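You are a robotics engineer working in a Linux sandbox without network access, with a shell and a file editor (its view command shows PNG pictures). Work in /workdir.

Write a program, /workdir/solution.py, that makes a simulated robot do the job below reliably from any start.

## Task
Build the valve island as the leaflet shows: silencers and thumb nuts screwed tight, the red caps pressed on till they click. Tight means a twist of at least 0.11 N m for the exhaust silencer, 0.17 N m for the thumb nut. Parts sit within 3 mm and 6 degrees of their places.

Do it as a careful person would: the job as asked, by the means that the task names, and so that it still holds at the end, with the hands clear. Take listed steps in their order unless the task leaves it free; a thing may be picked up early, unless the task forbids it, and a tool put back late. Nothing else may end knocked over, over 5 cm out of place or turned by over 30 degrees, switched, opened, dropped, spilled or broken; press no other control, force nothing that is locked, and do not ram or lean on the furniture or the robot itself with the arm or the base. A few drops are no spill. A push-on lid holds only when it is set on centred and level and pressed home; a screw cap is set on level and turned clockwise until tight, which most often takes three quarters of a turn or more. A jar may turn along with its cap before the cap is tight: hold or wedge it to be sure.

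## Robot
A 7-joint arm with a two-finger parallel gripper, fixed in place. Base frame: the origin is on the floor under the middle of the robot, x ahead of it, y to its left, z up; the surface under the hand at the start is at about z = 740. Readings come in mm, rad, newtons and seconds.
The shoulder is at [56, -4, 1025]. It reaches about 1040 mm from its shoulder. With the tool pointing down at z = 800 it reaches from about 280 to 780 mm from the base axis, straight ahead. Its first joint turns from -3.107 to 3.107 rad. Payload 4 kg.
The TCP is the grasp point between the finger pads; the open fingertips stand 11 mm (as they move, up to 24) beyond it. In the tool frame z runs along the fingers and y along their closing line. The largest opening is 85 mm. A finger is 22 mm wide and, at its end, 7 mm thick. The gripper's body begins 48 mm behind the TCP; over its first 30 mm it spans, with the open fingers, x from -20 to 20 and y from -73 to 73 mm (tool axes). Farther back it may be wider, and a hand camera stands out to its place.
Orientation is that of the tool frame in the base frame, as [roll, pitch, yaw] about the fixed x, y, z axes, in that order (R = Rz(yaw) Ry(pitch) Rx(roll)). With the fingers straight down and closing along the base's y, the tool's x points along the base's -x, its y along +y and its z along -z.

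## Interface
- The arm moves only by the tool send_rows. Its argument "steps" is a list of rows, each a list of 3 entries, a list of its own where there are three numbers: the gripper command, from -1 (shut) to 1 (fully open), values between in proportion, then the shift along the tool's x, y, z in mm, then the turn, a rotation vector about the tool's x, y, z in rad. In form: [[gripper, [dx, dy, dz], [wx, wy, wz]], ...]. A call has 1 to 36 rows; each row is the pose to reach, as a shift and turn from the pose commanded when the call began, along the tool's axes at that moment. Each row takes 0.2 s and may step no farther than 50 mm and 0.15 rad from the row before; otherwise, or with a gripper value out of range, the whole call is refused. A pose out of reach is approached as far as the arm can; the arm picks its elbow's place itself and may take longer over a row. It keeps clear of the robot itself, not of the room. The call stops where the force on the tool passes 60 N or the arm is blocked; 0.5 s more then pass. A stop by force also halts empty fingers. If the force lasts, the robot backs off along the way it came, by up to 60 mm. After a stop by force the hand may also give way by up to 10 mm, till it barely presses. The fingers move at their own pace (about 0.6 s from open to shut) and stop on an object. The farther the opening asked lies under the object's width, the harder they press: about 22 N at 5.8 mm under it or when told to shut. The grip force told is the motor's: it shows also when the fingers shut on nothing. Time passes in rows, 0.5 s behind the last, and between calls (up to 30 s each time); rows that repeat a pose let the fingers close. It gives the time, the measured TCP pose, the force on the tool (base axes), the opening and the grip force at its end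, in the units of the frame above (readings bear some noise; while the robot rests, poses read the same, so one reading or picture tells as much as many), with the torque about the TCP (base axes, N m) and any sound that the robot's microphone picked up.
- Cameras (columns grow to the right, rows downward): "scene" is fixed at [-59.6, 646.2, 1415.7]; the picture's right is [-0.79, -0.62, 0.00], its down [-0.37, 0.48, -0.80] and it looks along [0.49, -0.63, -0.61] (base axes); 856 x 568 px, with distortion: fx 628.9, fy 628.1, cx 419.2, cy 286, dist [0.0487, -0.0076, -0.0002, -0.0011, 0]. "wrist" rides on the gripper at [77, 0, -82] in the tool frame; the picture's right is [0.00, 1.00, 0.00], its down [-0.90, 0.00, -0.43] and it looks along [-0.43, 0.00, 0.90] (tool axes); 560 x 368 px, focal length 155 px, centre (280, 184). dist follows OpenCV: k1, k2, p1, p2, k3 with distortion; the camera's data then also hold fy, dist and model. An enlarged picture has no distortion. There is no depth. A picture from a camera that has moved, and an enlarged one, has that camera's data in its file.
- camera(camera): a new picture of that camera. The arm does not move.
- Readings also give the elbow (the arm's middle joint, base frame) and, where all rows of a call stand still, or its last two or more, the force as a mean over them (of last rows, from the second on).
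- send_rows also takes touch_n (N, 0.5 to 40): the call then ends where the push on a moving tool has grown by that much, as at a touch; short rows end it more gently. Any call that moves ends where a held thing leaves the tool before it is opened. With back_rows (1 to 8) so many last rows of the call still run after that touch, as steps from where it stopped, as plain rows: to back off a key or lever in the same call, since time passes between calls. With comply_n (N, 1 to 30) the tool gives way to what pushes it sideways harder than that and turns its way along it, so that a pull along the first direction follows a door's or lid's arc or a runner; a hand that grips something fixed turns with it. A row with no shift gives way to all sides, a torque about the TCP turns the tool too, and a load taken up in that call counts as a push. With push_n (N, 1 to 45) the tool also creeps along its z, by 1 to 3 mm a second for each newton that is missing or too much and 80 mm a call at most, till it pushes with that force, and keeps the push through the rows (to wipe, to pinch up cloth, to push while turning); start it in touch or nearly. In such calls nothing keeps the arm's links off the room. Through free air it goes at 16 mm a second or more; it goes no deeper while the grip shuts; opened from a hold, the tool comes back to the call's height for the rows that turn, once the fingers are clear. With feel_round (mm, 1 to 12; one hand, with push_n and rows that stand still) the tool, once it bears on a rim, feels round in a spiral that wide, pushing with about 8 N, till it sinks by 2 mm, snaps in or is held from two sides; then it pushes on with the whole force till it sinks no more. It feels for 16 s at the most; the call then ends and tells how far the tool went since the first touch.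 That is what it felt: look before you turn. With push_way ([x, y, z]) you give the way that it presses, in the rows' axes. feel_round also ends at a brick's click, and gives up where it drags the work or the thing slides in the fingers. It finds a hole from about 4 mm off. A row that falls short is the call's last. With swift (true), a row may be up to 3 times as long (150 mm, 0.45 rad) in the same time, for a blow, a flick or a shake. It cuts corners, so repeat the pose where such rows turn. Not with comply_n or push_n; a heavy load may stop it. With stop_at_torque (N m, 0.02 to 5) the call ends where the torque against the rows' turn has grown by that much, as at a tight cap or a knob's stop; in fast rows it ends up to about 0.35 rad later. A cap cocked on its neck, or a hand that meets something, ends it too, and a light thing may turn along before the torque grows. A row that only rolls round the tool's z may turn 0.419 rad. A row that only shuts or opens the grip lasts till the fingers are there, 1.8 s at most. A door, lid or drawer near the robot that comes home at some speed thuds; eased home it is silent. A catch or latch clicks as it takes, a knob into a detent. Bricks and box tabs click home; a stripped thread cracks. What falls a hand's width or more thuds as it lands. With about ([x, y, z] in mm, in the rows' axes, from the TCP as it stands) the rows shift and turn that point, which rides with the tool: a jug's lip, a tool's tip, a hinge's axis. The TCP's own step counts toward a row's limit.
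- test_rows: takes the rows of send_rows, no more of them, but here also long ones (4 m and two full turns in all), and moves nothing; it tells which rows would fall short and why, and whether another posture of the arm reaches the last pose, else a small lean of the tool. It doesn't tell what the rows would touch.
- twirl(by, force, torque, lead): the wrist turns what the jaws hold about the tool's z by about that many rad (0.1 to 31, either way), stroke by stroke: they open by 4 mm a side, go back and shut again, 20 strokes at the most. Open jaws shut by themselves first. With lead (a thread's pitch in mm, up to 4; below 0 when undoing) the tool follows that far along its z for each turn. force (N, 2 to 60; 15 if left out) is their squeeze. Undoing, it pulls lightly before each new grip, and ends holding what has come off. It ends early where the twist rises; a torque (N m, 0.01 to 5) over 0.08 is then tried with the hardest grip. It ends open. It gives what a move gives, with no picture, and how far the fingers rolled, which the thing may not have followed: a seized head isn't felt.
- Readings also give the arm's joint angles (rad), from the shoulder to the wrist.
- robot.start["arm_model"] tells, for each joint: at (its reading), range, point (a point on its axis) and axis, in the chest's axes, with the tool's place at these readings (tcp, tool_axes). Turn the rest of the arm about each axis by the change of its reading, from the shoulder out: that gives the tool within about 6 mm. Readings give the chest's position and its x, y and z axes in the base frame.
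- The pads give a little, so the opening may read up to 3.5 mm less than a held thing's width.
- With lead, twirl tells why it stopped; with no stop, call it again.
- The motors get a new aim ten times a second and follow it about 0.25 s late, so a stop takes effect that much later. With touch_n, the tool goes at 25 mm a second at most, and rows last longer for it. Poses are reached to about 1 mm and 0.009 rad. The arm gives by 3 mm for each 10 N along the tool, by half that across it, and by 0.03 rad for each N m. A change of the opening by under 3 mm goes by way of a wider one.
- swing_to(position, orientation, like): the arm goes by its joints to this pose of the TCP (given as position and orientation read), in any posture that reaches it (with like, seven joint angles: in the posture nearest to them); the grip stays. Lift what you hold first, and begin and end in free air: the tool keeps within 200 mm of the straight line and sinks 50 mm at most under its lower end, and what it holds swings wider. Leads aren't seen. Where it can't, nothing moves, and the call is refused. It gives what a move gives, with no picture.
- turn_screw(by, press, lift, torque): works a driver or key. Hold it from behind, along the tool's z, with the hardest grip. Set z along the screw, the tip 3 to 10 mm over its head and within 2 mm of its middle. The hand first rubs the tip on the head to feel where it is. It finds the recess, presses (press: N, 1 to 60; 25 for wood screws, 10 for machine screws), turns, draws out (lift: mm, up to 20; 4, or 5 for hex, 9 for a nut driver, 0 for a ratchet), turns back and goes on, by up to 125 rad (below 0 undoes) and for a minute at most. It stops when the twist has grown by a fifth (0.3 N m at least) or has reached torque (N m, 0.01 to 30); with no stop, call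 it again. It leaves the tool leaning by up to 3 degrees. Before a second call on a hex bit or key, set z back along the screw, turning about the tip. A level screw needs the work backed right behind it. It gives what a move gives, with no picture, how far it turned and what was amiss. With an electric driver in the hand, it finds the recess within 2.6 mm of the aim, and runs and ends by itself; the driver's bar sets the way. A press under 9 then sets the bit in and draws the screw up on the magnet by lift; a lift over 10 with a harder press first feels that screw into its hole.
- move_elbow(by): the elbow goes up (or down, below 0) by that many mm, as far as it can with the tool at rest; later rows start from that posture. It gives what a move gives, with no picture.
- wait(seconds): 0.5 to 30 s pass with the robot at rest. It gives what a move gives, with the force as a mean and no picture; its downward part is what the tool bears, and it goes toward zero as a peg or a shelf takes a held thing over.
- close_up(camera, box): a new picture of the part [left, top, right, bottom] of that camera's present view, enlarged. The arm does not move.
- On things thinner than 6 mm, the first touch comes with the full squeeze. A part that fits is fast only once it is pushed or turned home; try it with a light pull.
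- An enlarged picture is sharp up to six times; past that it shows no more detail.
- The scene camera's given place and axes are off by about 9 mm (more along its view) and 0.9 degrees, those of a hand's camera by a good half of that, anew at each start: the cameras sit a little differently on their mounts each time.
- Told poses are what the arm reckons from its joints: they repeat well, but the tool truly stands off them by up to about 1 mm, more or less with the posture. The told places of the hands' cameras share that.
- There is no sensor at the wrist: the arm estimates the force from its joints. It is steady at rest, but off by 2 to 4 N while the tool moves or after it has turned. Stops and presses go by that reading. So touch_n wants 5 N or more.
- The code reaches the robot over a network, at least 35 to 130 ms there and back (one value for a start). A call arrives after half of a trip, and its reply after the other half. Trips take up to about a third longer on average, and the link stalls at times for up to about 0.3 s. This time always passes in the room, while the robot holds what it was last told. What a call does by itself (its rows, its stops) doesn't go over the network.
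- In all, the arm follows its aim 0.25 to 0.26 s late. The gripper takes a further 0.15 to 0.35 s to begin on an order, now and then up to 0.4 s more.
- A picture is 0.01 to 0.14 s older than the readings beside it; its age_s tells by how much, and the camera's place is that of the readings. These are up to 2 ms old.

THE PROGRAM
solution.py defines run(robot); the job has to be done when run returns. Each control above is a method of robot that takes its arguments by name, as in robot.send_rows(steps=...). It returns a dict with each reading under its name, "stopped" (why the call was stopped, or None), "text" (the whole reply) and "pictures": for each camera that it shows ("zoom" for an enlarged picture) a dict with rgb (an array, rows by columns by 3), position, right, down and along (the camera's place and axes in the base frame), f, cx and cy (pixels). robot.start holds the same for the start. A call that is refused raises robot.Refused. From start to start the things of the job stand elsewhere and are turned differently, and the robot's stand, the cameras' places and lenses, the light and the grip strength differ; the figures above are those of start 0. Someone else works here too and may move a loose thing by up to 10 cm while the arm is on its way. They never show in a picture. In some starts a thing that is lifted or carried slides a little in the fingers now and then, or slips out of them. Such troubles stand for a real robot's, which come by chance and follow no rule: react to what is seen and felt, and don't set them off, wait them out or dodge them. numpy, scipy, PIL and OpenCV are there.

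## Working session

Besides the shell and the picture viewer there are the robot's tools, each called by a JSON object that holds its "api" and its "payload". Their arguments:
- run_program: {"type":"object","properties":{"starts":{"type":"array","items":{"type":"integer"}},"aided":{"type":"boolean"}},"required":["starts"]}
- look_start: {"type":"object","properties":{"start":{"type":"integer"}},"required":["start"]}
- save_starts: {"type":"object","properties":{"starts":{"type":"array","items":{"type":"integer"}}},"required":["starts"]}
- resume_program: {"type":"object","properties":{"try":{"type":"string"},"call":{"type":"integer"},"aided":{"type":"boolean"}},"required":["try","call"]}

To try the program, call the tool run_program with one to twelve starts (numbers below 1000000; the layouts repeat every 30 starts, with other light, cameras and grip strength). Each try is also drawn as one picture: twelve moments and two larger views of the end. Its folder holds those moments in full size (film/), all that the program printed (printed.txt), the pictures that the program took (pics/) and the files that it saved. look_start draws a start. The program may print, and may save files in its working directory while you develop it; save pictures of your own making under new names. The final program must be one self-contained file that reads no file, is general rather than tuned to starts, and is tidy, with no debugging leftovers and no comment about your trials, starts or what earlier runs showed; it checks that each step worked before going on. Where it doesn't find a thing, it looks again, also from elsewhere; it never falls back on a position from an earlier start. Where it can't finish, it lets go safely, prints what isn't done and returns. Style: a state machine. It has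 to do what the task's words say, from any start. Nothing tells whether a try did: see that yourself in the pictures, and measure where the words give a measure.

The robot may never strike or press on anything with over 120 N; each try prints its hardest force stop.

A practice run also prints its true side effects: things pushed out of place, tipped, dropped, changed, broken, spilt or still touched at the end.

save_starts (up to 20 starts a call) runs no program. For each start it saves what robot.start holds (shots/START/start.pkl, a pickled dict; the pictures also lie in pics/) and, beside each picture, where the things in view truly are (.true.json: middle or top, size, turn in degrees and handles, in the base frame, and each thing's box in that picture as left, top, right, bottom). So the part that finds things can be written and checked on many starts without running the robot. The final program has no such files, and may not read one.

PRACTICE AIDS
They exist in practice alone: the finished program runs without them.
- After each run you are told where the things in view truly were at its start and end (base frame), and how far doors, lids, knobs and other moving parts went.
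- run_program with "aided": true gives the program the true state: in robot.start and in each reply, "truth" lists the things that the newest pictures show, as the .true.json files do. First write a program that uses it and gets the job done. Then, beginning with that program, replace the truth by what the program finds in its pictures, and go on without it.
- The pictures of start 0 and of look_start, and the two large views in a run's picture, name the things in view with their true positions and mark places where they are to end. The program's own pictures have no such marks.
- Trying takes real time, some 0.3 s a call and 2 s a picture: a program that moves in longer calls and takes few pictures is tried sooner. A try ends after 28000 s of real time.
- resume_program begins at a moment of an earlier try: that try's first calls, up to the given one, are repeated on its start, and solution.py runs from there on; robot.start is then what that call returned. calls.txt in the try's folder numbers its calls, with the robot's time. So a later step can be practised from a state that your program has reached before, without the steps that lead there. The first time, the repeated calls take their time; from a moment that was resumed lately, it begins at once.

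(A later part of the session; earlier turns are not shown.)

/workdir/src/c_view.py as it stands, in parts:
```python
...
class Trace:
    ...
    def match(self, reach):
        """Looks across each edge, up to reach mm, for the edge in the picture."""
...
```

{"api": "run_program", "payload": {"starts": [0,1,2,3,4,5,6,7]}}

```text
start 0: the program crashed; ended at 246 s after 98 calls; force stops 0; side effects: none; picture: runs/012_start0/film.png
truly, at the start (base frame, mm): green air valve middle [286.0, 63.0, 771.0], turned 58.0 degrees; solenoid coil middle [583.0, 130.0, 756.0], turned 28.0 degrees; green air valve middle [533.0, 179.0, 775.0], turned -114.0 degrees; solenoid coil middle [552.0, 409.0, 752.0], turned -54.0 degrees; orange air valve middle [412.0, 207.0, 775.0], turned 79.0 degrees; solenoid coil middle [582.0, 14.0, 752.0], turned 86.0 degrees; orange air valve middle [355.0, -7.0, 771.0], turned -43.0 degrees; solenoid coil middle [326.0, 382.0, 752.0], turned -115.0 degrees; blanking block middle [392.0, -499.0, 754.0], turned 6.0 degrees; clamp bar middle [508.0, -410.0, 760.0], turned -59.0 degrees; coil cap middle [611.0, 202.0, 750.0], turned -82.0 degrees; coil cap middle [610.0, 249.0, 750.0], turned 105.0 degrees; coil cap middle [759.0, 137.0, 746.0], turned 176.0 degrees; coil cap middle [627.0, 383.0, 746.0], turned -83.0 degrees; exhaust silencer middle [618.0, -243.0, 761.0], turned -159.0 degrees; thumb nut middle [482.0, -617.0, 749.0], turned -120.0 degrees
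truly, at the end (base frame, mm): green air valve middle [286.0, 63.0, 771.0], turned 58.0 degrees; solenoid coil middle [583.0, 130.0, 756.0], turned 28.0 degrees; green air valve middle [533.0, 179.0, 775.0], turned -114.0 degrees; solenoid coil middle [552.0, 409.0, 752.0], turned -54.0 degrees; orange air valve middle [412.0, 207.0, 775.0], turned 79.0 degrees; solenoid coil middle [582.0, 14.0, 752.0], turned 86.0 degrees; orange air valve middle [355.0, -7.0, 771.0], turned -43.0 degrees; solenoid coil middle [326.0, 382.0, 752.0], turned -115.0 degrees; blanking block middle [392.0, -499.0, 754.0], turned 6.0 degrees; clamp bar middle [508.0, -410.0, 760.0], turned -59.0 degrees; coil cap middle [611.0, 202.0, 750.0], turned -82.0 degrees; coil cap middle [610.0, 249.0, 750.0], turned 105.0 degrees; coil cap middle [759.0, 137.0, 746.0], turned 176.0 degrees; coil cap middle [627.0, 383.0, 746.0], turned -83.0 degrees; exhaust silencer middle [473.0, 27.0, 784.0], turned -111.0 degrees; thumb nut middle [482.0, -617.0, 749.0], turned -120.0 degrees
y", line 1627, in decide
    or self.plan.restage(part))
       ~~~~~~~~~~~~~~~~~^^^^^^
  File "solution.py", line 1293, in restage
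    for axis, tilt, (k, bite) in product(closing_axes(part), TILTS,
                                         ~~~~~~~~~~~~^^^^^^
  File "solution.py", line 1156, in closing_axes
    axes = [unit(np.cross(Z, up))] + [Z] * (abs(up[2]) < 0.3)
                                     ~~~~^~~~~~~~~~~~~~~~~~~~
TypeError: can't multiply sequence by non-int of type 'numpy.bool'

Traceback (most recent call last):
  File "solution.py", line 1966, in run
    _pk.dump(_LOG,open('log.pkl','wb')); _bi.print('calls',_N[0],'clock',_LOG[-1][2]['clock'] if isinstance(_LOG[-1][2],dict) else '')
                                                                         ~~~~~~~~~~~^^^^^^^^^
KeyError: 'clock'

start 1: the program ran to its end; ended at 1392 s after 679 calls; force stops 0; side effects: none; picture: runs/012_start1/film.png
truly, at the start (base frame, mm): green air valve middle [190.0, 765.0, 771.0], turned -54.0 degrees; solenoid coil middle [376.0, 573.0, 756.0], turned -47.0 degrees; green air valve middle [411.0, 326.0, 771.0], turned -159.0 degrees; solenoid coil middle [162.0, 460.0, 752.0], turned -151.0 degrees; orange air valve middle [249.0, 617.0, 775.0], turned -96.0 degrees; solenoid coil middle [335.0, 375.0, 752.0], turned -64.0 degrees; orange air valve middle [611.0, 467.0, 771.0], turned 118.0 degrees; solenoid coil middle [275.0, 818.0, 752.0], turned 70.0 degrees; blanking block middle [554.0, 196.0, 754.0], turned 161.0 degrees; clamp bar middle [750.0, 186.0, 760.0], turned -53.0 degrees; coil cap middle [293.0, 748.0, 750.0], turned -119.0 degrees; coil cap middle [321.0, 581.0, 750.0], turned 139.0 degrees; coil cap middle [111.0, 691.0, 746.0], turned -79.0 degrees; coil cap middle [37.0, 593.0, 746.0], turned -54.0 degrees; exhaust silencer middle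 [451.0, 284.0, 761.0], turned 67.0 degrees; thumb nut middle [723.0, 361.0, 749.0], turned 23.0 degrees
truly, at the end (base frame, mm): green air valve middle [539.0, 330.0, 802.0], turned -45.0 degrees; solenoid coil middle [475.0, 413.0, 811.0], turned -106.0 degrees; green air valve middle [466.0, 404.0, 802.0], turned -45.0 degrees; solenoid coil middle [549.0, 339.0, 811.0], turned 135.0 degrees; orange air valve middle [564.0, 305.0, 802.0], turned -45.0 degrees; solenoid coil middle [500.0, 388.0, 811.0], turned -19.0 degrees; orange air valve middle [490.0, 379.0, 802.0], turned -45.0 degrees; solenoid coil middle [573.0, 315.0, 811.0], turned 100.0 degrees; blanking block middle [514.0, 355.0, 785.0], turned 135.0 degrees; clamp bar middle [505.0, 344.0, 803.0], turned -45.0 degrees; coil cap middle [474.0, 414.0, 844.0], turned -177.0 degrees; coil cap middle [475.0, 413.0, 831.0], turned 120.0 degrees; coil cap middle [111.0, 691.0, 746.0], turned -79.0 degrees; coil cap middle [37.0, 593.0, 746.0], turned -54.0 degrees; exhaust silencer middle [422.0, 460.0, 784.0], turned 127.0 degrees; thumb nut middle [434.0, 416.0, 816.0], turned -35.0 degrees
411 grip: the coil is not between the fingers
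522 leave: the arm fell short
550 carry: the seat of the red cap on valve 1 does not show
568 carry: the seat of the red cap on valve 1 does not show
586 carry: the seat of the red cap on valve 1 does not show
604 carry: the seat of the red cap on valve 1 does not show
622 carry: the seat of the red cap on valve 1 does not show
640 carry: the seat of the red cap on valve 1 does not show
658 carry: the seat of the red cap on valve 1 does not show
676 carry: the seat of the red cap on valve 1 does not show
679 Not done: red cap on valve 1, red cap on valve 2, red cap on valve 4, 
calls 679 clock 1392.5

start 2: the program ran to its end; ended at 447 s after 184 calls; force stops 0; side effects: none; picture: runs/012_start2/film.png
truly, at the start (base frame, mm): green air valve middle [236.0, 248.0, 771.0], turned -90.0 degrees; solenoid coil middle [456.0, 511.0, 752.0], turned 72.0 degrees; green air valve middle [235.0, 386.0, 771.0], turned 21.0 degrees; solenoid coil middle [105.0, 375.0, 752.0], turned 158.0 degrees; orange air valve middle [122.0, 563.0, 775.0], turned 137.0 degrees; solenoid coil middle [543.0, 405.0, 752.0], turned -27.0 degrees; orange air valve middle [-30.0, 604.0, 750.0], turned -24.0 degrees; solenoid coil middle [161.0, 650.0, 756.0], turned 47.0 degrees; blanking block middle [524.0, -50.0, 754.0], turned -92.0 degrees; clamp bar middle [633.0, 84.0, 760.0], turned -39.0 degrees; coil cap middle [188.0, 810.0, 746.0], turned -173.0 degrees; coil cap middle [136.0, 617.0, 750.0], turned 130.0 degrees; coil cap middle [160.0, 701.0, 750.0], turned -144.0 degrees; coil cap middle [384.0, 471.0, 746.0], turned 28.0 degrees; exhaust silencer middle [450.0, 156.0, 761.0], turned -31.0 degrees; thumb nut middle [360.0, 234.0, 749.0],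 turned -141.0 degrees
truly, at the end (base frame, mm): green air valve middle [434.0, 295.0, 802.0], turned -45.0 degrees; solenoid coil middle [456.0, 511.0, 752.0], turned 72.0 degrees; green air valve middle [359.0, 369.0, 802.0], turned -45.0 degrees; solenoid coil middle [105.0, 375.0, 752.0], turned 158.0 degrees; orange air valve middle [385.0, 344.0, 802.0], turned -45.0 degrees; solenoid coil middle [543.0, 405.0, 752.0], turned -27.0 degrees; orange air valve middle [199.0, 322.0, 750.0], turned -147.0 degrees; solenoid coil middle [161.0, 650.0, 756.0], turned 47.0 degrees; blanking block middle [524.0, -50.0, 754.0], turned -92.0 degrees; clamp bar middle [633.0, 84.0, 760.0], turned -39.0 degrees; coil cap middle [188.0, 810.0, 746.0], turned -173.0 degrees; coil cap middle [136.0, 617.0, 750.0], turned 130.0 degrees; coil cap middle [160.0, 701.0, 750.0], turned -144.0 degrees; coil cap middle [384.0, 471.0, 746.0], turned 28.0 degrees; exhaust silencer middle [514.0, 226.0, 784.0], turned -14.0 degrees; thumb nut middle [360.0, 234.0, 749.0], turned -141.0 degrees
172 set_down: the arm fell short
173 unload: no place to set the part down
174 unload: no place to set the part down
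175 unload: no place to set the part down
176 unload: no place to set the part down
177 unload: no place to set the part down
178 unload: no place to set the part down
179 unload: no place to set the part down
180 unload: no place to set the part down
184 Not done: orange valve in pocket 5, blanking block in pocket 3, clamp 
calls 184 clock 446.9

start 3: the program crashed; ended at 85 s after 48 calls; force stops 0; side effects: none; picture: runs/012_start3/film.png
truly, at the start (base frame, mm): green air valve middle [173.0, 602.0, 775.0], turned -64.0 degrees; solenoid coil middle [123.0, 731.0, 752.0], turned -96.0 degrees; green air valve middle [143.0, 327.0, 771.0], turned 100.0 degrees; solenoid coil middle [383.0, 683.0, 752.0], turned -57.0 degrees; orange air valve middle [231.0, 242.0, 771.0], turned 157.0 degrees; solenoid coil middle [421.0, 428.0, 752.0], turned -121.0 degrees; orange air valve middle [558.0, 362.0, 771.0], turned -145.0 degrees; solenoid coil middle [283.0, 340.0, 752.0], turned 175.0 degrees; blanking block middle [655.0, 335.0, 754.0], turned -160.0 degrees; clamp bar middle [710.0, 49.0, 760.0], turned -60.0 degrees; coil cap middle [41.0, 507.0, 750.0], turned 75.0 degrees; coil cap middle [159.0, 487.0, 750.0], turned -32.0 degrees; coil cap middle [117.0, 585.0, 750.0], turned -58.0 degrees; coil cap middle [38.0, 568.0, 746.0], turned -135.0 degrees; exhaust silencer middle [583.0, 141.0, 761.0], turned -179.0 degrees; thumb nut middle [360.0, 211.0, 749.0], turned 21.0 degrees
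truly, at the end (base frame, mm): green air valve middle [173.0, 602.0, 775.0], turned -64.0 degrees; solenoid coil middle [123.0, 731.0, 752.0], turned -96.0 degrees; green air valve middle [143.0, 327.0, 771.0], turned 100.0 degrees; solenoid coil middle [383.0, 683.0, 752.0], turned -57.0 degrees; orange air valve middle [231.0, 242.0, 771.0], turned 157.0 degrees; solenoid coil middle [421.0, 428.0, 752.0], turned -121.0 degrees; orange air valve middle [558.0, 362.0, 771.0], turned -145.0 degrees; solenoid coil middle [283.0, 340.0, 752.0], turned 175.0 degrees; blanking block middle [655.0, 335.0, 754.0], turned -160.0 degrees; clamp bar middle [710.0, 49.0, 760.0], turned -60.0 degrees; coil cap middle [41.0, 507.0, 750.0], turned 75.0 degrees; coil cap middle [159.0, 487.0, 750.0], turned -32.0 degrees; coil cap middle [117.0, 585.0, 750.0], turned -58.0 degrees; coil cap middle [38.0, 568.0, 746.0], turned -135.0 degrees; exhaust silencer middle [561.0, 95.0, 751.0], turned 149.0 degrees; thumb nut middle [360.0, 211.0, 749.0], turned 21.0 degrees
42 carry: stopped in row 7: the held thing left the tool; the commanded p
y", line 1627, in decide
    or self.plan.restage(part))
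       ~~~~~~~~~~~~~~~~~^^^^^^
  File "solution.py", line 1293, in restage
    for axis, tilt, (k, bite) in product(closing_axes(part), TILTS,
                                         ~~~~~~~~~~~~^^^^^^
  File "solution.py", line 1156, in closing_axes
    axes = [unit(np.cross(Z, up))] + [Z] * (abs(up[2]) < 0.3)
                                     ~~~~^~~~~~~~~~~~~~~~~~~~
TypeError: can't multiply sequence by non-int of type 'numpy.bool'

Traceback (most recent call last):
  File "solution.py", line 1966, in run
    _pk.dump(_LOG,open('log.pkl','wb')); _bi.print('calls',_N[0],'clock',_LOG[-1][2]['clock'] if isinstance(_LOG[-1][2],dict) else '')
                                                                         ~~~~~~~~~~~^^^^^^^^^
KeyError: 'clock'

start 4: the program ran to its end; ended at 1304 s after 609 calls; force stops 0; side effects: none; picture: runs/012_start4/film.png
truly, at the start (base frame, mm): green air valve middle [268.0, 635.0, 775.0], turned 174.0 degrees; solenoid coil middle [274.0, 345.0, 752.0], turned 65.0 degrees; green air valve middle [409.0, 591.0, 771.0], turned 45.0 degrees; solenoid coil middle [200.0, 624.0, 756.0], turned -150.0 degrees; orange air valve middle [204.0, 736.0, 775.0], turned -136.0 degrees; solenoid coil middle [189.0, 318.0, 752.0], turned 136.0 degrees; orange air valve middle [409.0, 458.0, 771.0], turned 100.0 degrees; solenoid coil middle [142.0, 490.0, 756.0], turned -130.0 degrees; blanking block middle [713.0, 4.0, 754.0], turned -124.0 degrees; clamp bar middle [655.0, 223.0, 760.0], turned -41.0 degrees; coil cap middle [161.0, 660.0, 750.0], turned 40.0 degrees; coil cap middle [8.0, 717.0, 746.0], turned 87.0 degrees; coil cap middle [84.0, 418.0, 746.0], turned 172.0 degrees; coil cap middle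 [203.0, 248.0, 746.0], turned -125.0 degrees; exhaust silencer middle [550.0, 415.0, 761.0], turned 61.0 degrees; thumb nut middle [795.0, 321.0, 749.0], turned 171.0 degrees
truly, at the end (base frame, mm): green air valve middle [433.0, 295.0, 802.0], turned -45.0 degrees; solenoid coil middle [368.0, 378.0, 811.0], turned 6.0 degrees; green air valve middle [358.0, 369.0, 802.0], turned -45.0 degrees; solenoid coil middle [467.0, 280.0, 811.0], turned -120.0 degrees; orange air valve middle [458.0, 271.0, 802.0], turned -45.0 degrees; solenoid coil middle [393.0, 353.0, 811.0], turned 166.0 degrees; orange air valve middle [384.0, 344.0, 802.0], turned -45.0 degrees; solenoid coil middle [443.0, 305.0, 811.0], turned 155.0 degrees; blanking block middle [409.0, 320.0, 785.0], turned 135.0 degrees; clamp bar middle [399.0, 310.0, 803.0], turned -45.0 degrees; coil cap middle [162.0, 659.0, 750.0], turned 40.0 degrees; coil cap middle [8.0, 717.0, 746.0], turned 87.0 degrees; coil cap middle [370.0, 379.0, 844.0], turned 125.0 degrees; coil cap middle [368.0, 378.0, 831.0], turned -121.0 degrees; exhaust silencer middle [315.0, 424.0, 784.0], turned 77.0 degrees; thumb nut middle [470.0, 238.0, 816.0], turned -137.0 degrees
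277 pick: the arm fell short
461 grip: the red cap is not between the fingers
485 leave: the arm fell short
498 carry: the seat of the red cap on valve 1 does not show
516 carry: the seat of the red cap on valve 1 does not show
534 carry: the seat of the red cap on valve 1 does not show
552 carry: the seat of the red cap on valve 1 does not show
570 carry: the seat of the red cap on valve 1 does not show
588 carry: the seat of the red cap on valve 1 does not show
606 carry: the seat of the red cap on valve 1 does not show
609 Not done: red cap on valve 1, red cap on valve 2, red cap on valve 4, 
calls 609 clock 1304.3

start 5: the program ran to its end; ended at 1418 s after 665 calls; force stops 0; side effects: none; picture: runs/012_start5/film.png
truly, at the start (base frame, mm): green air valve middle [608.0, 1.0, 771.0], turned -108.0 degrees; solenoid coil middle [587.0, -54.0, 752.0], turned -118.0 degrees; green air valve middle [555.0, 137.0, 775.0], turned -10.0 degrees; solenoid coil middle [640.0, 165.0, 752.0], turned 75.0 degrees; orange air valve middle [361.0, -178.0, 771.0], turned -147.0 degrees; solenoid coil middle [436.0, 133.0, 756.0], turned -9.0 degrees; orange air valve middle [287.0, 254.0, 771.0], turned 35.0 degrees; solenoid coil middle [650.0, 60.0, 752.0], turned 42.0 degrees; blanking block middle [473.0, -345.0, 754.0], turned 148.0 degrees; clamp bar middle [571.0, -426.0, 760.0], turned -80.0 degrees; coil cap middle [653.0, 211.0, 746.0], turned 99.0 degrees; coil cap middle [295.0, -30.0, 746.0], turned -5.0 degrees; coil cap middle [497.0, 382.0, 746.0], turned 163.0 degrees; coil cap middle [520.0, 287.0, 750.0], turned -93.0 degrees; exhaust silencer middle [567.0, -137.0, 761.0], turned 41.0 degrees; thumb nut middle [327.0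, -355.0, 749.0], turned -145.0 degrees
truly, at the end (base frame, mm): green air valve middle [463.0, -43.0, 802.0], turned -90.0 degrees; solenoid coil middle [476.0, -43.0, 811.0], turned 122.0 degrees; green air valve middle [464.0, -148.0, 802.0], turned -89.0 degrees; solenoid coil middle [477.0, -184.0, 811.0], turned -105.0 degrees; orange air valve middle [464.0, -78.0, 802.0], turned -90.0 degrees; solenoid coil middle [477.0, -78.0, 811.0], turned -174.0 degrees; orange air valve middle [464.0, -183.0, 802.0], turned -90.0 degrees; solenoid coil middle [477.0, -148.0, 811.0], turned -92.0 degrees; blanking block middle [464.0, -113.0, 785.0], turned 90.0 degrees; clamp bar middle [450.0, -114.0, 803.0], turned -90.0 degrees; coil cap middle [479.0, -43.0, 844.0], turned 84.0 degrees; coil cap middle [476.0, -43.0, 831.0], turned -22.0 degrees; coil cap middle [497.0, 382.0, 746.0], turned 163.0 degrees; coil cap middle [520.0, 287.0, 750.0], turned -93.0 degrees; exhaust silencer middle [473.0, -253.0, 784.0], turned 26.0 degrees; thumb nut middle [451.0, -214.0, 816.0], turned -176.0 degrees
523 leave: the arm fell short
536 carry: the seat of the red cap on valve 1 does not show
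554 carry: the seat of the red cap on valve 1 does not show
572 carry: the seat of the red cap on valve 1 does not show
590 carry: the seat of the red cap on valve 1 does not show
608 carry: the seat of the red cap on valve 1 does not show
626 carry: the seat of the red cap on valve 1 does not show
644 carry: the seat of the red cap on valve 1 does not show
662 carry: the seat of the red cap on valve 1 does not show
665 Not done: red cap on valve 1, red cap on valve 2, red cap on valve 4, 
calls 665 clock 1418.1

start 6: the program ran to its end; ended at 1078 s after 423 calls; force stops 0; side effects: none; picture: runs/012_start6/film.png
truly, at the start (base frame, mm): green air valve middle [349.0, 235.0, 771.0], turned -170.0 degrees; solenoid coil middle [49.0, 539.0, 752.0], turned -62.0 degrees; green air valve middle [118.0, 592.0, 750.0], turned 0.0 degrees; solenoid coil middle [62.0, 371.0, 752.0], turned 121.0 degrees; orange air valve middle [135.0, 480.0, 775.0], turned 128.0 degrees; solenoid coil middle [211.0, 693.0, 752.0], turned -166.0 degrees; orange air valve middle [283.0, 181.0, 771.0], turned -137.0 degrees; solenoid coil middle [423.0, 671.0, 752.0], turned 10.0 degrees; blanking block middle [652.0, 79.0, 754.0], turned 83.0 degrees; clamp bar middle [737.0, 125.0, 760.0], turned -63.0 degrees; coil cap middle [511.0, 423.0, 746.0], turned -82.0 degrees; coil cap middle [499.0, 356.0, 746.0], turned -105.0 degrees; coil cap middle [303.0, 657.0, 746.0], turned -129.0 degrees; coil cap middle [237.0, 468.0, 750.0], turned -166.0 degrees; exhaust silencer middle [648.0, 247.0, 761.0], turned 38.0 degrees; thumb nut middle [841.0, -34.0, 749.0], turned 134.0 degrees
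truly, at the end (base frame, mm): green air valve middle [430.0, 298.0, 802.0], turned -45.0 degrees; solenoid coil middle [49.0, 539.0, 752.0], turned -62.0 degrees; green air valve middle [504.0, 225.0, 802.0], turned -45.0 degrees; solenoid coil middle [62.0, 371.0, 752.0], turned 121.0 degrees; orange air valve middle [529.0, 200.0, 802.0], turned -45.0 degrees; solenoid coil middle [211.0, 693.0, 752.0], turned -166.0 degrees; orange air valve middle [455.0, 274.0, 802.0], turned -45.0 degrees; solenoid coil middle [423.0, 671.0, 752.0], turned 10.0 degrees; blanking block middle [480.0, 249.0, 785.0], turned -45.0 degrees; clamp bar middle [470.0, 239.0, 803.0], turned -45.0 degrees; coil cap middle [511.0, 423.0, 746.0], turned -82.0 degrees; coil cap middle [499.0, 356.0, 746.0], turned -105.0 degrees; coil cap middle [303.0, 657.0, 746.0], turned -129.0 degrees; coil cap middle [237.0, 468.0, 750.0], turned -166.0 degrees; exhaust silencer middle [386.0, 354.0, 784.0], turned 68.0 degrees; thumb nut middle [541.0, 168.0, 816.0], turned -149.0 degrees
390 decide: no way to take the coil
394 decide: no way to take the coil
398 decide: no way to take the coil
402 decide: no way to take the coil
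406 decide: no way to take the coil
410 decide: no way to take the coil
414 decide: no way to take the coil
418 decide: no way to take the coil
422 decide: no way to take the coil
423 Not done: coil on valve 1, coil on valve 2, coil on valve 4, coil on v
calls 423 clock 1078.4

start 7: the program ran to its end; ended at 577 s after 268 calls; force stops 0; side effects: none; picture: runs/012_start7/film.png
truly, at the start (base frame, mm): green air valve middle [246.0, 511.0, 775.0], turned 43.0 degrees; solenoid coil middle [571.0, 505.0, 752.0], turned 124.0 degrees; green air valve middle [297.0, 365.0, 771.0], turned 109.0 degrees; solenoid coil middle [223.0, 441.0, 756.0], turned -105.0 degrees; orange air valve middle [253.0, 304.0, 771.0], turned -78.0 degrees; solenoid coil middle [269.0, 665.0, 756.0], turned 145.0 degrees; orange air valve middle [86.0, 652.0, 771.0], turned -57.0 degrees; solenoid coil middle [612.0, 281.0, 752.0], turned 39.0 degrees; blanking block middle [666.0, 274.0, 754.0], turned -41.0 degrees; clamp bar middle [782.0, 119.0, 760.0], turned -33.0 degrees; coil cap middle [225.0, 600.0, 750.0], turned 3.0 degrees; coil cap middle [152.0, 385.0, 746.0], turned 13.0 degrees; coil cap middle [384.0, 312.0, 746.0], turned 147.0 degrees; coil cap middle [106.0, 532.0, 750.0], turned -122.0 degrees; exhaust silencer middle [486.0, 175.0, 761.0], turned -143.0 degrees; thumb nut middle [523.0, 425.0, 749.0], turned -108.0 degrees
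truly, at the end (base frame, mm): green air valve middle [359.0, 307.0, 750.0], turned -176.0 degrees; solenoid coil middle [571.0, 505.0, 752.0], turned 124.0 degrees; green air valve middle [430.0, 370.0, 802.0], turned -45.0 degrees; solenoid coil middle [223.0, 441.0, 756.0], turned -105.0 degrees; orange air valve middle [253.0, 304.0, 771.0], turned -78.0 degrees; solenoid coil middle [269.0, 665.0, 756.0], turned 145.0 degrees; orange air valve middle [86.0, 652.0, 771.0], turned -57.0 degrees; solenoid coil middle [612.0, 281.0, 752.0], turned 39.0 degrees; blanking block middle [666.0, 274.0, 754.0], turned -41.0 degrees; clamp bar middle [782.0, 119.0, 760.0], turned -33.0 degrees; coil cap middle [225.0, 600.0, 750.0], turned 3.0 degrees; coil cap middle [152.0, 385.0, 746.0], turned 13.0 degrees; coil cap middle [349.0, 221.0, 746.0], turned 136.0 degrees; coil cap middle [106.0, 532.0, 750.0], turned -122.0 degrees; exhaust silencer middle [386.0, 424.0, 784.0], turned -93.0 degrees; thumb nut middle [523.0, 425.0, 749.0], turned -108.0 degrees
132 leave: the arm fell short
144 carry: the arm fell short
163 carry: the arm fell short
180 carry: the arm fell short
197 carry: the arm fell short
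214 carry: the arm fell short
231 carry: the arm fell short
248 carry: the arm fell short
265 carry: the arm fell short
268 Not done: green valve in pocket 1, green valve in pocket 4, orange val
calls 268 clock 576.6
```

```bash
cd /workdir; cat > tmp/tr.sh <<'EOF'
#!/bin/bash
# tr.sh run from to
awk -v a=$2 -v b=$3 '{ if (match($0,/^   #[0-9]+/)) n=substr($0,5,RLENGTH-4)+0; if (n>=a && n<=b) print }' runs/$1/trace.txt | grep -v 'close_up\|camera $' | sed -e 's/stopped: stopped in row/STOP/; s/the force on the tool changed.*/touch/; s/send_ //; s/, /,/g' | cut -c1-${4:-150}
EOF
chmod +x tmp/tr.sh; tmp/tr.sh 012_start1 505 526; echo; tmp/tr.sh 012_start4 476 487; echo; tmp/tr.sh 012_start5 514 525; echo; tmp/tr.sh 012_start7 118 146
```

```text
   #505 t1181 4  [-296.0,25.4,58.1] gap 30.8 F [-0.2,-1.1,-0.8] j3 -0.12 j7 -0.15
   #507 t1182 1  [-296.7,24.7,50.1] gap 30.8 F [0.6,-1.4,-0.8] j3 -0.12 j7 -0.16
   #508 t1184 10 {'touch_n': 7} [-296.6,24.7,2.3] gap 30.8 F [-1.9,0.0,0.7] j3 -0.12 j7 -0.16
grip [red cap on valve 1] cpu 71 
   #510 t1185 1  [-296.5,24.6,2.3] gap 16.7 F [-1.6,-0.1,0.6] j3 -0.12 j7 -0.16
  SEEMING red cap [-0.1,0.23,0.14] hold [0.06,0.1,29.54]
carry [red cap on valve 1] cpu 71 
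   #512 t1188 11  [-70.7,12.7,121.4] gap 16.7 F [-1.0,-1.5,0.0] j3 -0.09 j7 -0.03
  GAUGE red cap [-0.23,0.01,0.29] 0.004 mark 0.79
  SEAT red cap [0.69,0.21]
insert [red cap on valve 1] cpu 71 
   #514 t1189 2  [-69.1,13.7,105.1] gap 16.7 F [-0.8,-0.6,0.3] j3 -0.09 j7 -0.03
   #515 t1190 1  [-68.8,13.5,95.3] gap 16.7 F [-0.8,1.0,0.0] j3 -0.08 j7 -0.04
   #516 t1192 8 {'touch_n': 7} [-69.5,13.4,82.7] gap 16.7 F [-0.4,-1.5,4.3] j3 -0.08 j7 -0.04 heard: snap
  HEIGHT red cap 0.3 off [-0.22,-0.21]
  HEIGHT red cap 0.3 off [-0.22,-0.21]
snap_on [red cap on valve 1] cpu 71 
   #517 t1194 8 {'push_n': 12} [-69.4,13.4,82.7] gap 16.7 F [-3.0,-3.6,11.0] j3 -0.09 j7 -0.04
   #518 t1196 8 {'push_n': 18} [-69.4,14.6,78.1] gap 16.7 F [-3.6,-4.2,15.3] j3 -0.08 j7 -0.04
   #519 t1199 8 {'push_n': 24} [-69.4,14.6,77.8] gap 16.7 F [-4.3,-5.8,22.7] j3 -0.08 j7 -0.04
leave [red cap on valve 1] cpu 71 
   #520 t1199 1  [-69.4,14.6,77.8] gap 16.7 F [-1.7,-3.4,12.7] j3 -0.08 j7 -0.04
   #521 t1201 1  [-69.3,14.7,77.8] gap 24.8 F [0.1,-1.5,-0.2] j3 -0.08 j7 -0.04
   #522 t1202 4  [-68.9,13.4,123.6] gap 24.8 F [0.2,-1.5,-1.7] j3 -0.09 j7 -0.03
PRINT leave: the arm fell short
recover [red cap on valve 1] cpu 71 
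   #523 t1204 1  [-69.0,13.3,123.5] gap 34.7 F [-0.1,-1.6,-1.4] j3 -0.09 j7 -0.03
   #524 t1205 3  [-68.7,13.3,178.7] gap 34.7 F [0.1,-0.7,-0.9] j3 -0.09 j7 -0.03
inspect [red cap on valve 1] cpu 71 red cap 0.89 [-434.0,123.0,-27.0]
   #525 t1208 9  [-411.2,83.2,101.5] gap 34.7 F [0.3,-1.2,0.5] j3 -0.15 j7 -0.03
decide [red cap on valve 1] cpu 72 red cap 0.91 [-434.0,123.0,-27.0]
  GRASP final False open 30 tilt 15 goal [-140.0,-125.0,-31.0] up 1.0
pick [red cap on valve 1] cpu 72 red cap 0.91 [-434.0,123.0,-27.0]

  GAUGE red cap [-0.44,-0.03,0.49] 0.006 mark 0.80
  SEAT red cap [-0.42,-0.74]
insert [red cap on valve 1] cpu 72 
   #477 t1147 2  [-70.2,12.5,106.9] gap 16.8 F [-1.5,-0.4,-0.8] j3 -0.03 j7 -0.12
   #478 t1148 1  [-70.3,13.0,96.1] gap 16.8 F [0.0,-2.3,-2.5] j3 -0.03 j7 -0.12
   #479 t1150 8 {'touch_n': 7} [-70.1,11.9,83.5] gap 16.8 F [-0.8,-2.1,-0.6] j3 -0.03 j7 -0.12 STOP 8: touch
  HEIGHT red cap 0.5 off [0.13,-1.15]
  HEIGHT red cap 0.5 off [0.13,-1.15]
snap_on [red cap on valve 1] cpu 72 
   #480 t1152 8 {'push_n': 12} [-70.1,12.0,83.4] gap 16.8 F [-3.5,-5.7,11.2] j3 -0.03 j7 -0.12
   #481 t1154 8 {'push_n': 18} [-70.2,13.4,80.0] gap 16.3 F [-3.6,-5.6,15.6] j3 -0.03 j7 -0.12
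   #482 t1157 8 {'push_n': 24} [-70.1,13.8,78.5] gap 16.3 F [-3.3,-5.5,22.7] j3 -0.03 j7 -0.13
leave [red cap on valve 1] cpu 72 
   #483 t1157 1  [-70.2,13.7,78.6] gap 16.3 F [-0.6,-2.7,11.5] j3 -0.03 j7 -0.12
   #484 t1159 1  [-70.1,13.8,78.6] gap 24.8 F [0.3,-0.0,1.0] j3 -0.03 j7 -0.12
   #485 t1160 4  [-70.9,12.5,127.2] gap 24.8 F [-0.5,2.1,0.3] j3 -0.04 j7 -0.12
PRINT leave: the arm fell short
recover [red cap on valve 1] cpu 72 
   #486 t1162 1  [-70.8,12.5,127.4] gap 34.7 F [0.1,1.8,0.7] j3 -0.04 j7 -0.12
   #487 t1163 3  [-70.5,12.7,182.3] gap 34.7 F [1.0,1.5,-0.7] j3 -0.04 j7 -0.12
inspect [red cap on valve 1] cpu 72 red cap 0.94 [-300.0,-161.0,-31.0]

  GAUGE red cap [-0.58,0.01,0.66] 0.010 mark 0.79
  SEAT red cap [-0.35,-1.61]
insert [red cap on valve 1] cpu 101 
   #515 t1231 2  [-70.2,11.7,106.1] gap 16.8 F [1.1,-1.3,-0.8] j3 -0.03 j7 0.09
   #516 t1232 1  [-70.5,11.6,96.1] gap 16.8 F [0.7,-1.5,-0.4] j3 -0.03 j7 0.09
   #517 t1234 8 {'touch_n': 7} [-70.4,10.7,82.9] gap 16.8 F [-0.9,0.9,0.2] j3 -0.03 j7 0.08 STOP 8: touch
  HEIGHT red cap 0.5 off [-0.08,-0.98]
  HEIGHT red cap 0.5 off [-0.08,-0.98]
snap_on [red cap on valve 1] cpu 101 
   #518 t1236 8 {'push_n': 12} [-70.4,10.8,82.9] gap 16.8 F [-5.7,1.4,11.4] j3 -0.03 j7 0.09
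   #519 t1238 8 {'push_n': 18} [-70.7,11.4,80.9] gap 16.8 F [-6.5,2.4,16.8] j3 -0.03 j7 0.09
   #520 t1240 8 {'push_n': 24} [-70.5,12.3,77.3] gap 16.8 F [-5.4,2.2,21.3] j3 -0.03 j7 0.09
leave [red cap on valve 1] cpu 101 
   #521 t1241 1  [-70.5,12.3,77.3] gap 16.8 F [-2.0,1.8,12.0] j3 -0.03 j7 0.09
   #522 t1243 1  [-70.5,12.3,77.4] gap 25.2 F [0.1,-0.1,-0.4] j3 -0.03 j7 0.09
   #523 t1244 4  [-70.3,11.0,127.1] gap 25.5 F [0.2,-0.4,-1.0] j3 -0.03 j7 0.09
PRINT leave: the arm fell short
recover [red cap on valve 1] cpu 101 
   #524 t1245 1  [-70.3,11.0,127.0] gap 35.7 F [0.3,-0.3,-1.3] j3 -0.03 j7 0.09
   #525 t1246 3  [-70.2,10.5,181.8] gap 35.7 F [-0.4,0.4,-0.9] j3 -0.03 j7 0.09
inspect [red cap on valve 1] cpu 101 red cap 0.96 [-323.0,188.0,-31.0]

   #118 t344 1  [-160.9,-97.1,46.6] gap 65.3 F [-0.2,0.4,0.1] j3 -0.27 j7 0.68
   #119 t347 10 {'touch_n': 7} [-161.4,-97.5,-0.8] gap 65.3 F [-0.4,-0.6,-0.8] j3 -0.23 j7 0.65
grip [green valve in pocket 1] cpu 35 
   #121 t349 1  [-161.5,-97.4,-0.5] gap 52.0 F [-0.1,-1.3,-1.3] j3 -0.23 j7 0.65
  SEEMING green valve [-0.97,-0.24,0.83] hold [-0.03,0.0,30.34]
carry [green valve in pocket 1] cpu 35 
   #123 t355 29  [-69.7,0.4,66.5] gap 52.0 F [0.9,-0.8,-0.3] j3 0.37 j7 -1.32
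   #124 t356 move_ 0 {'by': 200} [-70.5,-0.6,66.6] gap 52.0 F [-0.1,-0.7,-0.9] j3 0.23 j7 -1.41
  GAUGE green valve [0.9,0.06,-0.94] 0.020 mark 0.90
  SEAT green valve [0.12,0.28]
insert [green valve in pocket 1] cpu 36 
   #126 t358 2  [-71.0,0.0,49.6] gap 52.0 F [0.5,-0.4,0.0] j3 0.21 j7 -1.38
   #127 t358 1  [-70.8,-0.0,39.1] gap 52.0 F [0.1,-0.5,-0.7] j3 0.21 j7 -1.38
   #128 t360 7 {'touch_n': 7} [-69.9,0.6,33.7] gap 52.0 F [2.3,-2.7,0.2] j3 0.21 j7 -1.38 STOP 7: touch
  HEIGHT green valve 4.3 off [1.0,0.36]
   #129 t378 8 {'push_n': 8,'feel_round': 2} [-69.4,-0.2,30.4] gap 52.0 F [2.4,-2.2,7.1] j3 0.22 j7 -1.39 the tool went since the first touch: [-0.5,-
  HEIGHT green valve 1.0 off [1.91,-0.43]
leave [green valve in pocket 1] cpu 36 
   #130 t378 1  [-69.4,-0.2,30.4] gap 52.0 F [5.1,-1.2,3.3] j3 0.22 j7 -1.39
   #131 t380 1  [-69.5,-0.2,30.4] gap 59.8 F [0.6,-0.3,-0.2] j3 0.22 j7 -1.39
   #132 t381 4  [-70.8,-3.7,82.4] gap 59.8 F [0.8,-0.3,0.5] j3 0.24 j7 -1.41
PRINT leave: the arm fell short
recover [green valve in pocket 1] cpu 36 
   #133 t382 1  [-71.1,-3.6,82.6] gap 70.0 F [0.9,-0.2,0.5] j3 0.24 j7 -1.41
   #134 t384 3  [-70.4,-2.7,137.8] gap 70.0 F [0.0,-0.7,0.3] j3 0.25 j7 -1.43
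inspect [green valve in pocket 1] cpu 36 green valve 0.75 [-301.0,-30.0,-27.0]
   #135 t387 15  [-286.1,-61.8,134.0] gap 70.0 F [0.2,0.1,0.4] j3 -0.28 j7 -0.15
decide [green valve in pocket 1] cpu 37 green valve 0.92 [-300.0,-30.0,-27.0]
  GRASP final True open 65 tilt 0 goal [-70.0,-0.0,0.0] up 1.0
pick [green valve in pocket 1] cpu 37 green valve 0.92 [-300.0,-30.0,-27.0]
   #137 t390 6  [-299.8,-30.7,58.6] gap 64.9 F [1.1,-1.0,0.4] j3 -0.14 j7 -0.56
   #139 t391 1  [-299.4,-30.7,50.0] gap 64.9 F [1.3,-0.5,-0.3] j3 -0.14 j7 -0.56
   #140 t394 10 {'touch_n': 7} [-300.1,-30.1,4.2] gap 64.9 F [-0.7,0.3,0.6] j3 -0.13 j7 -0.56
grip [green valve in pocket 1] cpu 37 
   #142 t396 1  [-300.1,-30.7,3.5] gap 52.0 F [-0.6,-0.6,1.0] j3 -0.12 j7 -0.57
  SEEMING green valve [-0.54,-0.02,0.46] hold [-0.22,0.0,30.31]
carry [green valve in pocket 1] cpu 37 
   #144 t400 20  [-69.8,6.1,85.9] gap 52.0 F [-2.3,-0.4,31.7] j3 0.25 j7 -1.41
PRINT carry: the arm fell short
recover [green valve in pocket 1] cpu 37 
   #145 t401 2  [-69.8,0.0,96.2] gap 52.0 F [-0.4,-0.7,-1.2] j3 0.25 j7 -1.42
unload [green valve in pocket 1] cpu 37 
set_down [green valve in pocket 1] cpu 37 
   #146 t404 12  [8.3,-125.3,29.1] gap 52.0 F [-0.7,-0.6,-0.2] j3 -0.07 j7 -0.25
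```

```bash
cd /workdir; tmp/tr.sh 012_start2 152 174; echo; tmp/tr.sh 012_start0 88 99; echo; tmp/tr.sh 012_start3 36 50; echo;  tmp/tr.sh 012_start6 385 392; tmp/tr.sh 012_start4 272 279
```

```text
   #152 t396 move_ 0 {'by': 200} [-35.3,-0.3,66.4] gap 52.1 F [-0.8,3.1,0.2] j3 0.42 j7 -1.29
  GAUGE orange valve [-1.13,-0.22,1.5] 0.001 mark 0.89
  SEAT orange valve [-0.18,0.54]
insert [orange valve in pocket 2] cpu 40 
   #154 t397 1  [-34.1,0.5,51.9] gap 52.1 F [-2.2,2.7,1.9] j3 0.41 j7 -1.28
   #155 t398 1  [-34.6,-0.6,41.0] gap 52.1 F [-1.1,2.3,0.8] j3 0.40 j7 -1.27
   #156 t400 7 {'touch_n': 7} [-34.9,0.3,30.2] gap 52.1 F [-0.4,3.0,1.1] j3 0.39 j7 -1.26
  HEIGHT orange valve -1.5 off [-0.58,0.04]
  HEIGHT orange valve -1.5 off [-0.58,0.04]
leave [orange valve in pocket 2] cpu 40 
   #157 t401 1  [-34.8,0.5,29.1] gap 60.0 F [-0.3,1.9,0.7] j3 0.39 j7 -1.26
   #158 t402 4  [-34.1,0.7,85.0] gap 60.0 F [1.4,0.4,-0.1] j3 0.43 j7 -1.31
  SEATED orange valve 1 0.90 [0.25,0.62,-0.91] tilt 0.4
PRINT Done: fetch the orange valve in pocket 2
inspect [orange valve in pocket 5] cpu 40 orange valve(L) 0.86 [-481.0,-99.0,-21.0]
   #160 t407 18  [-483.1,-127.5,108.2] gap 60.0 F [1.0,-0.6,-1.5] j3 -0.23 j7 -0.13
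   #162 t410 12  [-520.9,-120.8,106.1] gap 60.0 F [1.2,-3.1,-1.6] j3 -0.38 j7 1.06
   #163 t412 move_ 0 {'by': 200} [-521.3,-121.0,106.5] gap 60.0 F [0.6,-3.4,-2.0] j3 -0.23 j7 1.11
decide [orange valve in pocket 5] cpu 42 orange valve(L) 0.87 [-481.0,-99.0,-21.0]
  GRASP final False open 65 tilt 25 goal [-80.0,-90.0,-31.0] up 1.0
pick [orange valve in pocket 5] cpu 42 orange valve(L) 0.87 [-481.0,-99.0,-21.0]
   #165 t415 8  [-524.1,-111.2,44.1] gap 65.2 F [1.2,-3.2,-1.6] j3 -0.14 j7 0.72
   #167 t416 1  [-519.5,-110.9,37.6] gap 65.2 F [0.1,-2.6,-1.4] j3 -0.14 j7 0.70
   #168 t419 10 {'touch_n': 7} [-500.9,-104.7,-5.3] gap 65.2 F [1.6,0.6,-0.2] j3 -0.14 j7 0.67
grip [orange valve in pocket 5] cpu 42 
   #170 t420 1  [-501.1,-104.5,-4.5] gap 52.1 F [1.5,0.6,2.2] j3 -0.14 j7 0.67
  SEEMING orange valve [-0.09,-0.26,0.15] hold [-16.47,-0.0,21.48]
set_down [orange valve in pocket 5] cpu 43 
   #172 t426 31  [-175.8,-171.8,70.7] gap 52.1 F [-0.5,1.1,2.3] j3 1.04 j7 -2.00
PRINT set_down: the arm fell short
recover [orange valve in pocket 5] cpu 43 
   #173 t427 2  [-175.1,-172.1,100.6] gap 52.1 F [-0.9,1.1,2.3] j3 1.11 j7 -1.95
unload [orange valve in pocket 5] cpu 43 
PRINT unload: no place to set the part down
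recover [orange valve in pocket 5] cpu 43 
   #174 t428 2  [-175.3,-172.0,130.3] gap 52.1 F [0.1,3.3,1.6] j3 1.18 j7 -1.90
unload [orange valve in pocket 5] cpu 43 
PRINT unload: no place to set the part down
recover [orange valve in pocket 5] cpu 43 

search [silencer in port 2] cpu 47 
   #90 t236 20  [-118.1,-126.0,178.7] gap 33.4 F [1.0,-0.8,1.0] j3 0.37 j7 -1.23
   #91 t237 move_ 0 {'by': 200} [-118.3,-125.9,178.5] gap 33.4 F [0.6,-1.1,0.2] j3 0.37 j7 -1.23
inspect [silencer in port 2] cpu 49 silencer(L) 0.90 [-46.0,-187.0,-16.0]
   #94 t241 7  [-56.6,-228.5,116.4] gap 33.4 F [0.6,-0.3,0.5] j3 0.46 j7 0.04
   #95 t242 move_ 0 {'by': 200} [-56.9,-228.0,116.6] gap 33.4 F [0.3,-0.5,0.3] j3 0.46 j7 0.04
   #97 t246 12  [-66.6,-202.2,106.8] gap 33.4 F [-1.0,-1.7,0.3] j3 0.19 j7 0.66
decide [silencer in port 2] cpu 51 silencer(L) 0.91 [-45.0,-187.0,-16.0]
Traceback (most recent call last):
  File "solution.py",line 1962,in run
    _J[0]=Job(_Robot(robot)); _J[0].run()
                              ~~~~~~~~~^^
  File "solution.py",line 1455,in run
    state = state()
  File "solution.py",line 1942,in g
    out=f(*a,**k)
  File "solution.py",line 1942,in g
    out=f(*a,**k)
  File "solution.py",line 1627,in decide
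    or self.plan.restage(part))
       ~~~~~~~~~~~~~~~~~^^^^^^
  File "solution.py",line 1293,in restage
    for axis,tilt,(k,bite) in product(closing_axes(part),TILTS,
                                         ~~~~~~~~~~~~^^^^^^
  File "solution.py",line 1156,in closing_axes
    axes = [unit(np.cross(Z,up))] + [Z] * (abs(up[2]) < 0.3)
                                     ~~~~^~~~~~~~~~~~~~~~~~~~
TypeError: can't multiply sequence by non-int of type 'numpy.bool'


   #37 t71 1  [199.8,-2.4,52.5] gap 35.1 F [-0.8,0.2,-1.5] j3 0.12 j7 0.08
   #38 t73 10 {'touch_n': 7} [199.8,-2.9,5.1] gap 35.1 F [0.6,-0.5,-0.6] j3 0.11 j7 0.09
grip [silencer in port 1] cpu 32 
   #40 t75 1  [199.9,-2.8,5.4] gap 21.1 F [0.0,-0.5,0.0] j3 0.11 j7 0.09
  SEEMING silencer [-0.19,0.07,0.23] hold [0.41,0.11,36.57]
carry [silencer in port 1] cpu 32 
   #42 t77 16  [176.9,5.7,85.4] gap 0.0 F [0.6,0.5,0.1] j3 0.10 j7 0.08 STOP 7: the held thing left the tool; the commanded pose is 
PRINT carry: stopped in row 7: the held thing left the tool; the commanded pose is now the measured one
recover [silencer in port 1] cpu 32 
   #43 t78 1  [181.6,3.7,85.5] gap 10.0 F [0.2,-0.4,0.5] j3 0.10 j7 0.08
   #44 t79 3  [181.8,3.1,140.5] gap 10.0 F [0.6,1.3,-0.5] j3 0.11 j7 0.07
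inspect [silencer in port 1] cpu 32 silencer(L) 0.79 [111.0,-69.0,-16.0]
   #45 t80 4  [77.0,-99.8,108.8] gap 10.0 F [1.0,0.0,-0.3] j3 0.07 j7 0.03
   #47 t85 12  [75.3,-60.2,106.7] gap 10.0 F [0.9,1.0,0.2] j3 -0.13 j7 0.90
decide [silencer in port 1] cpu 34 silencer(L) 0.79 [111.0,-71.0,-16.0]
Traceback (most recent call last):
  File "solution.py",line 1962,in run
    _J[0]=Job(_Robot(robot)); _J[0].run()
                              ~~~~~~~~~^^
  File "solution.py",line 1455,in run
    state = state()
  File "solution.py",line 1942,in g
    out=f(*a,**k)
  File "solution.py",line 1942,in g
    out=f(*a,**k)
  File "solution.py",line 1627,in decide
    or self.plan.restage(part))
       ~~~~~~~~~~~~~~~~~^^^^^^
  File "solution.py",line 1293,in restage
    for axis,tilt,(k,bite) in product(closing_axes(part),TILTS,
                                         ~~~~~~~~~~~~^^^^^^
  File "solution.py",line 1156,in closing_axes
    axes = [unit(np.cross(Z,up))] + [Z] * (abs(up[2]) < 0.3)
                                     ~~~~^~~~~~~~~~~~~~~~~~~~
TypeError: can't multiply sequence by non-int of type 'numpy.bool'


   #385 t1028 21  [-101.8,-14.0,122.3] gap 37.5 F [-2.4,-1.0,-1.9] j3 0.45 j7 -1.04
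   #386 t1029 2  [-101.4,-13.8,123.0] gap 37.5 F [-2.4,-1.0,-2.4] j3 0.52 j7 -1.27
   #387 t1030 move_ 0 {'by': 200} [-101.2,-14.1,122.6] gap 37.5 F [-2.9,-0.4,-1.4] j3 0.37 j7 -1.35
  SEATED thumb nut 2 0.94 [-0.48,-0.23,-0.8] tilt 0.9
PRINT Done: tighten the thumb nut on stud 1
inspect [coil on valve 1] cpu 61 coil 0.88 [-339.0,258.0,-31.0]
   #389 t1034 14  [-319.6,191.2,91.4] gap 37.5 F [-0.8,-1.1,-1.0] j3 -0.13 j7 -0.07
decide [coil on valve 1] cpu 62 coil 0.90 [-339.0,258.0,-31.0]
PRINT decide: no way to take the coil
recover [coil on valve 1] cpu 63 
   #391 t1037 1  [-319.7,191.0,91.8] gap 47.5 F [-0.6,-0.9,-1.1] j3 -0.13 j7 -0.08
   #392 t1038 3  [-314.5,175.9,144.3] gap 47.5 F [-2.2,-1.2,-2.3] j3 -0.14 j7 -0.07
inspect [coil on valve 1] cpu 63 coil 0.90 [-339.0,258.0,-31.0]
   #272 t679 2  [-101.3,-14.8,125.4] gap 38.0 F [-1.4,-0.4,0.2] j3 -0.69 j7 1.17
   #273 t681 move_ 0 {'by': 200} [-101.8,-14.6,125.4] gap 38.0 F [-1.1,-0.2,1.7] j3 -0.40 j7 1.34
  SEATED thumb nut 2 0.92 [-0.16,-0.64,0.37] tilt 1.0
PRINT Done: run down the thumb nut on stud 1
inspect [thumb nut on stud 2] cpu 55 thumb nut 0.94 [271.0,276.0,-31.0]
   #275 t685 16  [250.2,221.7,93.9] gap 38.0 F [-0.3,0.0,-1.7] j3 0.10 j7 0.04
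decide [thumb nut on stud 2] cpu 56 thumb nut 0.90 [272.0,275.0,-31.0]
  GRASP final False open 38 tilt 15 goal [100.0,125.0,-31.0] up 1.0
pick [thumb nut on stud 2] cpu 57 thumb nut 0.90 [272.0,275.0,-31.0]
   #277 t687 3  [266.9,257.5,57.9] gap 38.0 F [0.3,2.0,-1.2] j3 0.07 j7 0.15
PRINT pick: the arm fell short
recover [thumb nut on stud 2] cpu 57 
   #278 t688 1  [266.8,256.0,55.0] gap 48.1 F [0.4,2.3,-2.2] j3 0.07 j7 0.16
   #279 t689 3  [262.9,240.9,105.2] gap 48.1 F [1.2,2.2,-0.7] j3 0.07 j7 0.17
inspect [thumb nut on stud 2] cpu 57 thumb nut 0.90 [272.0,275.0,-31.0]
```

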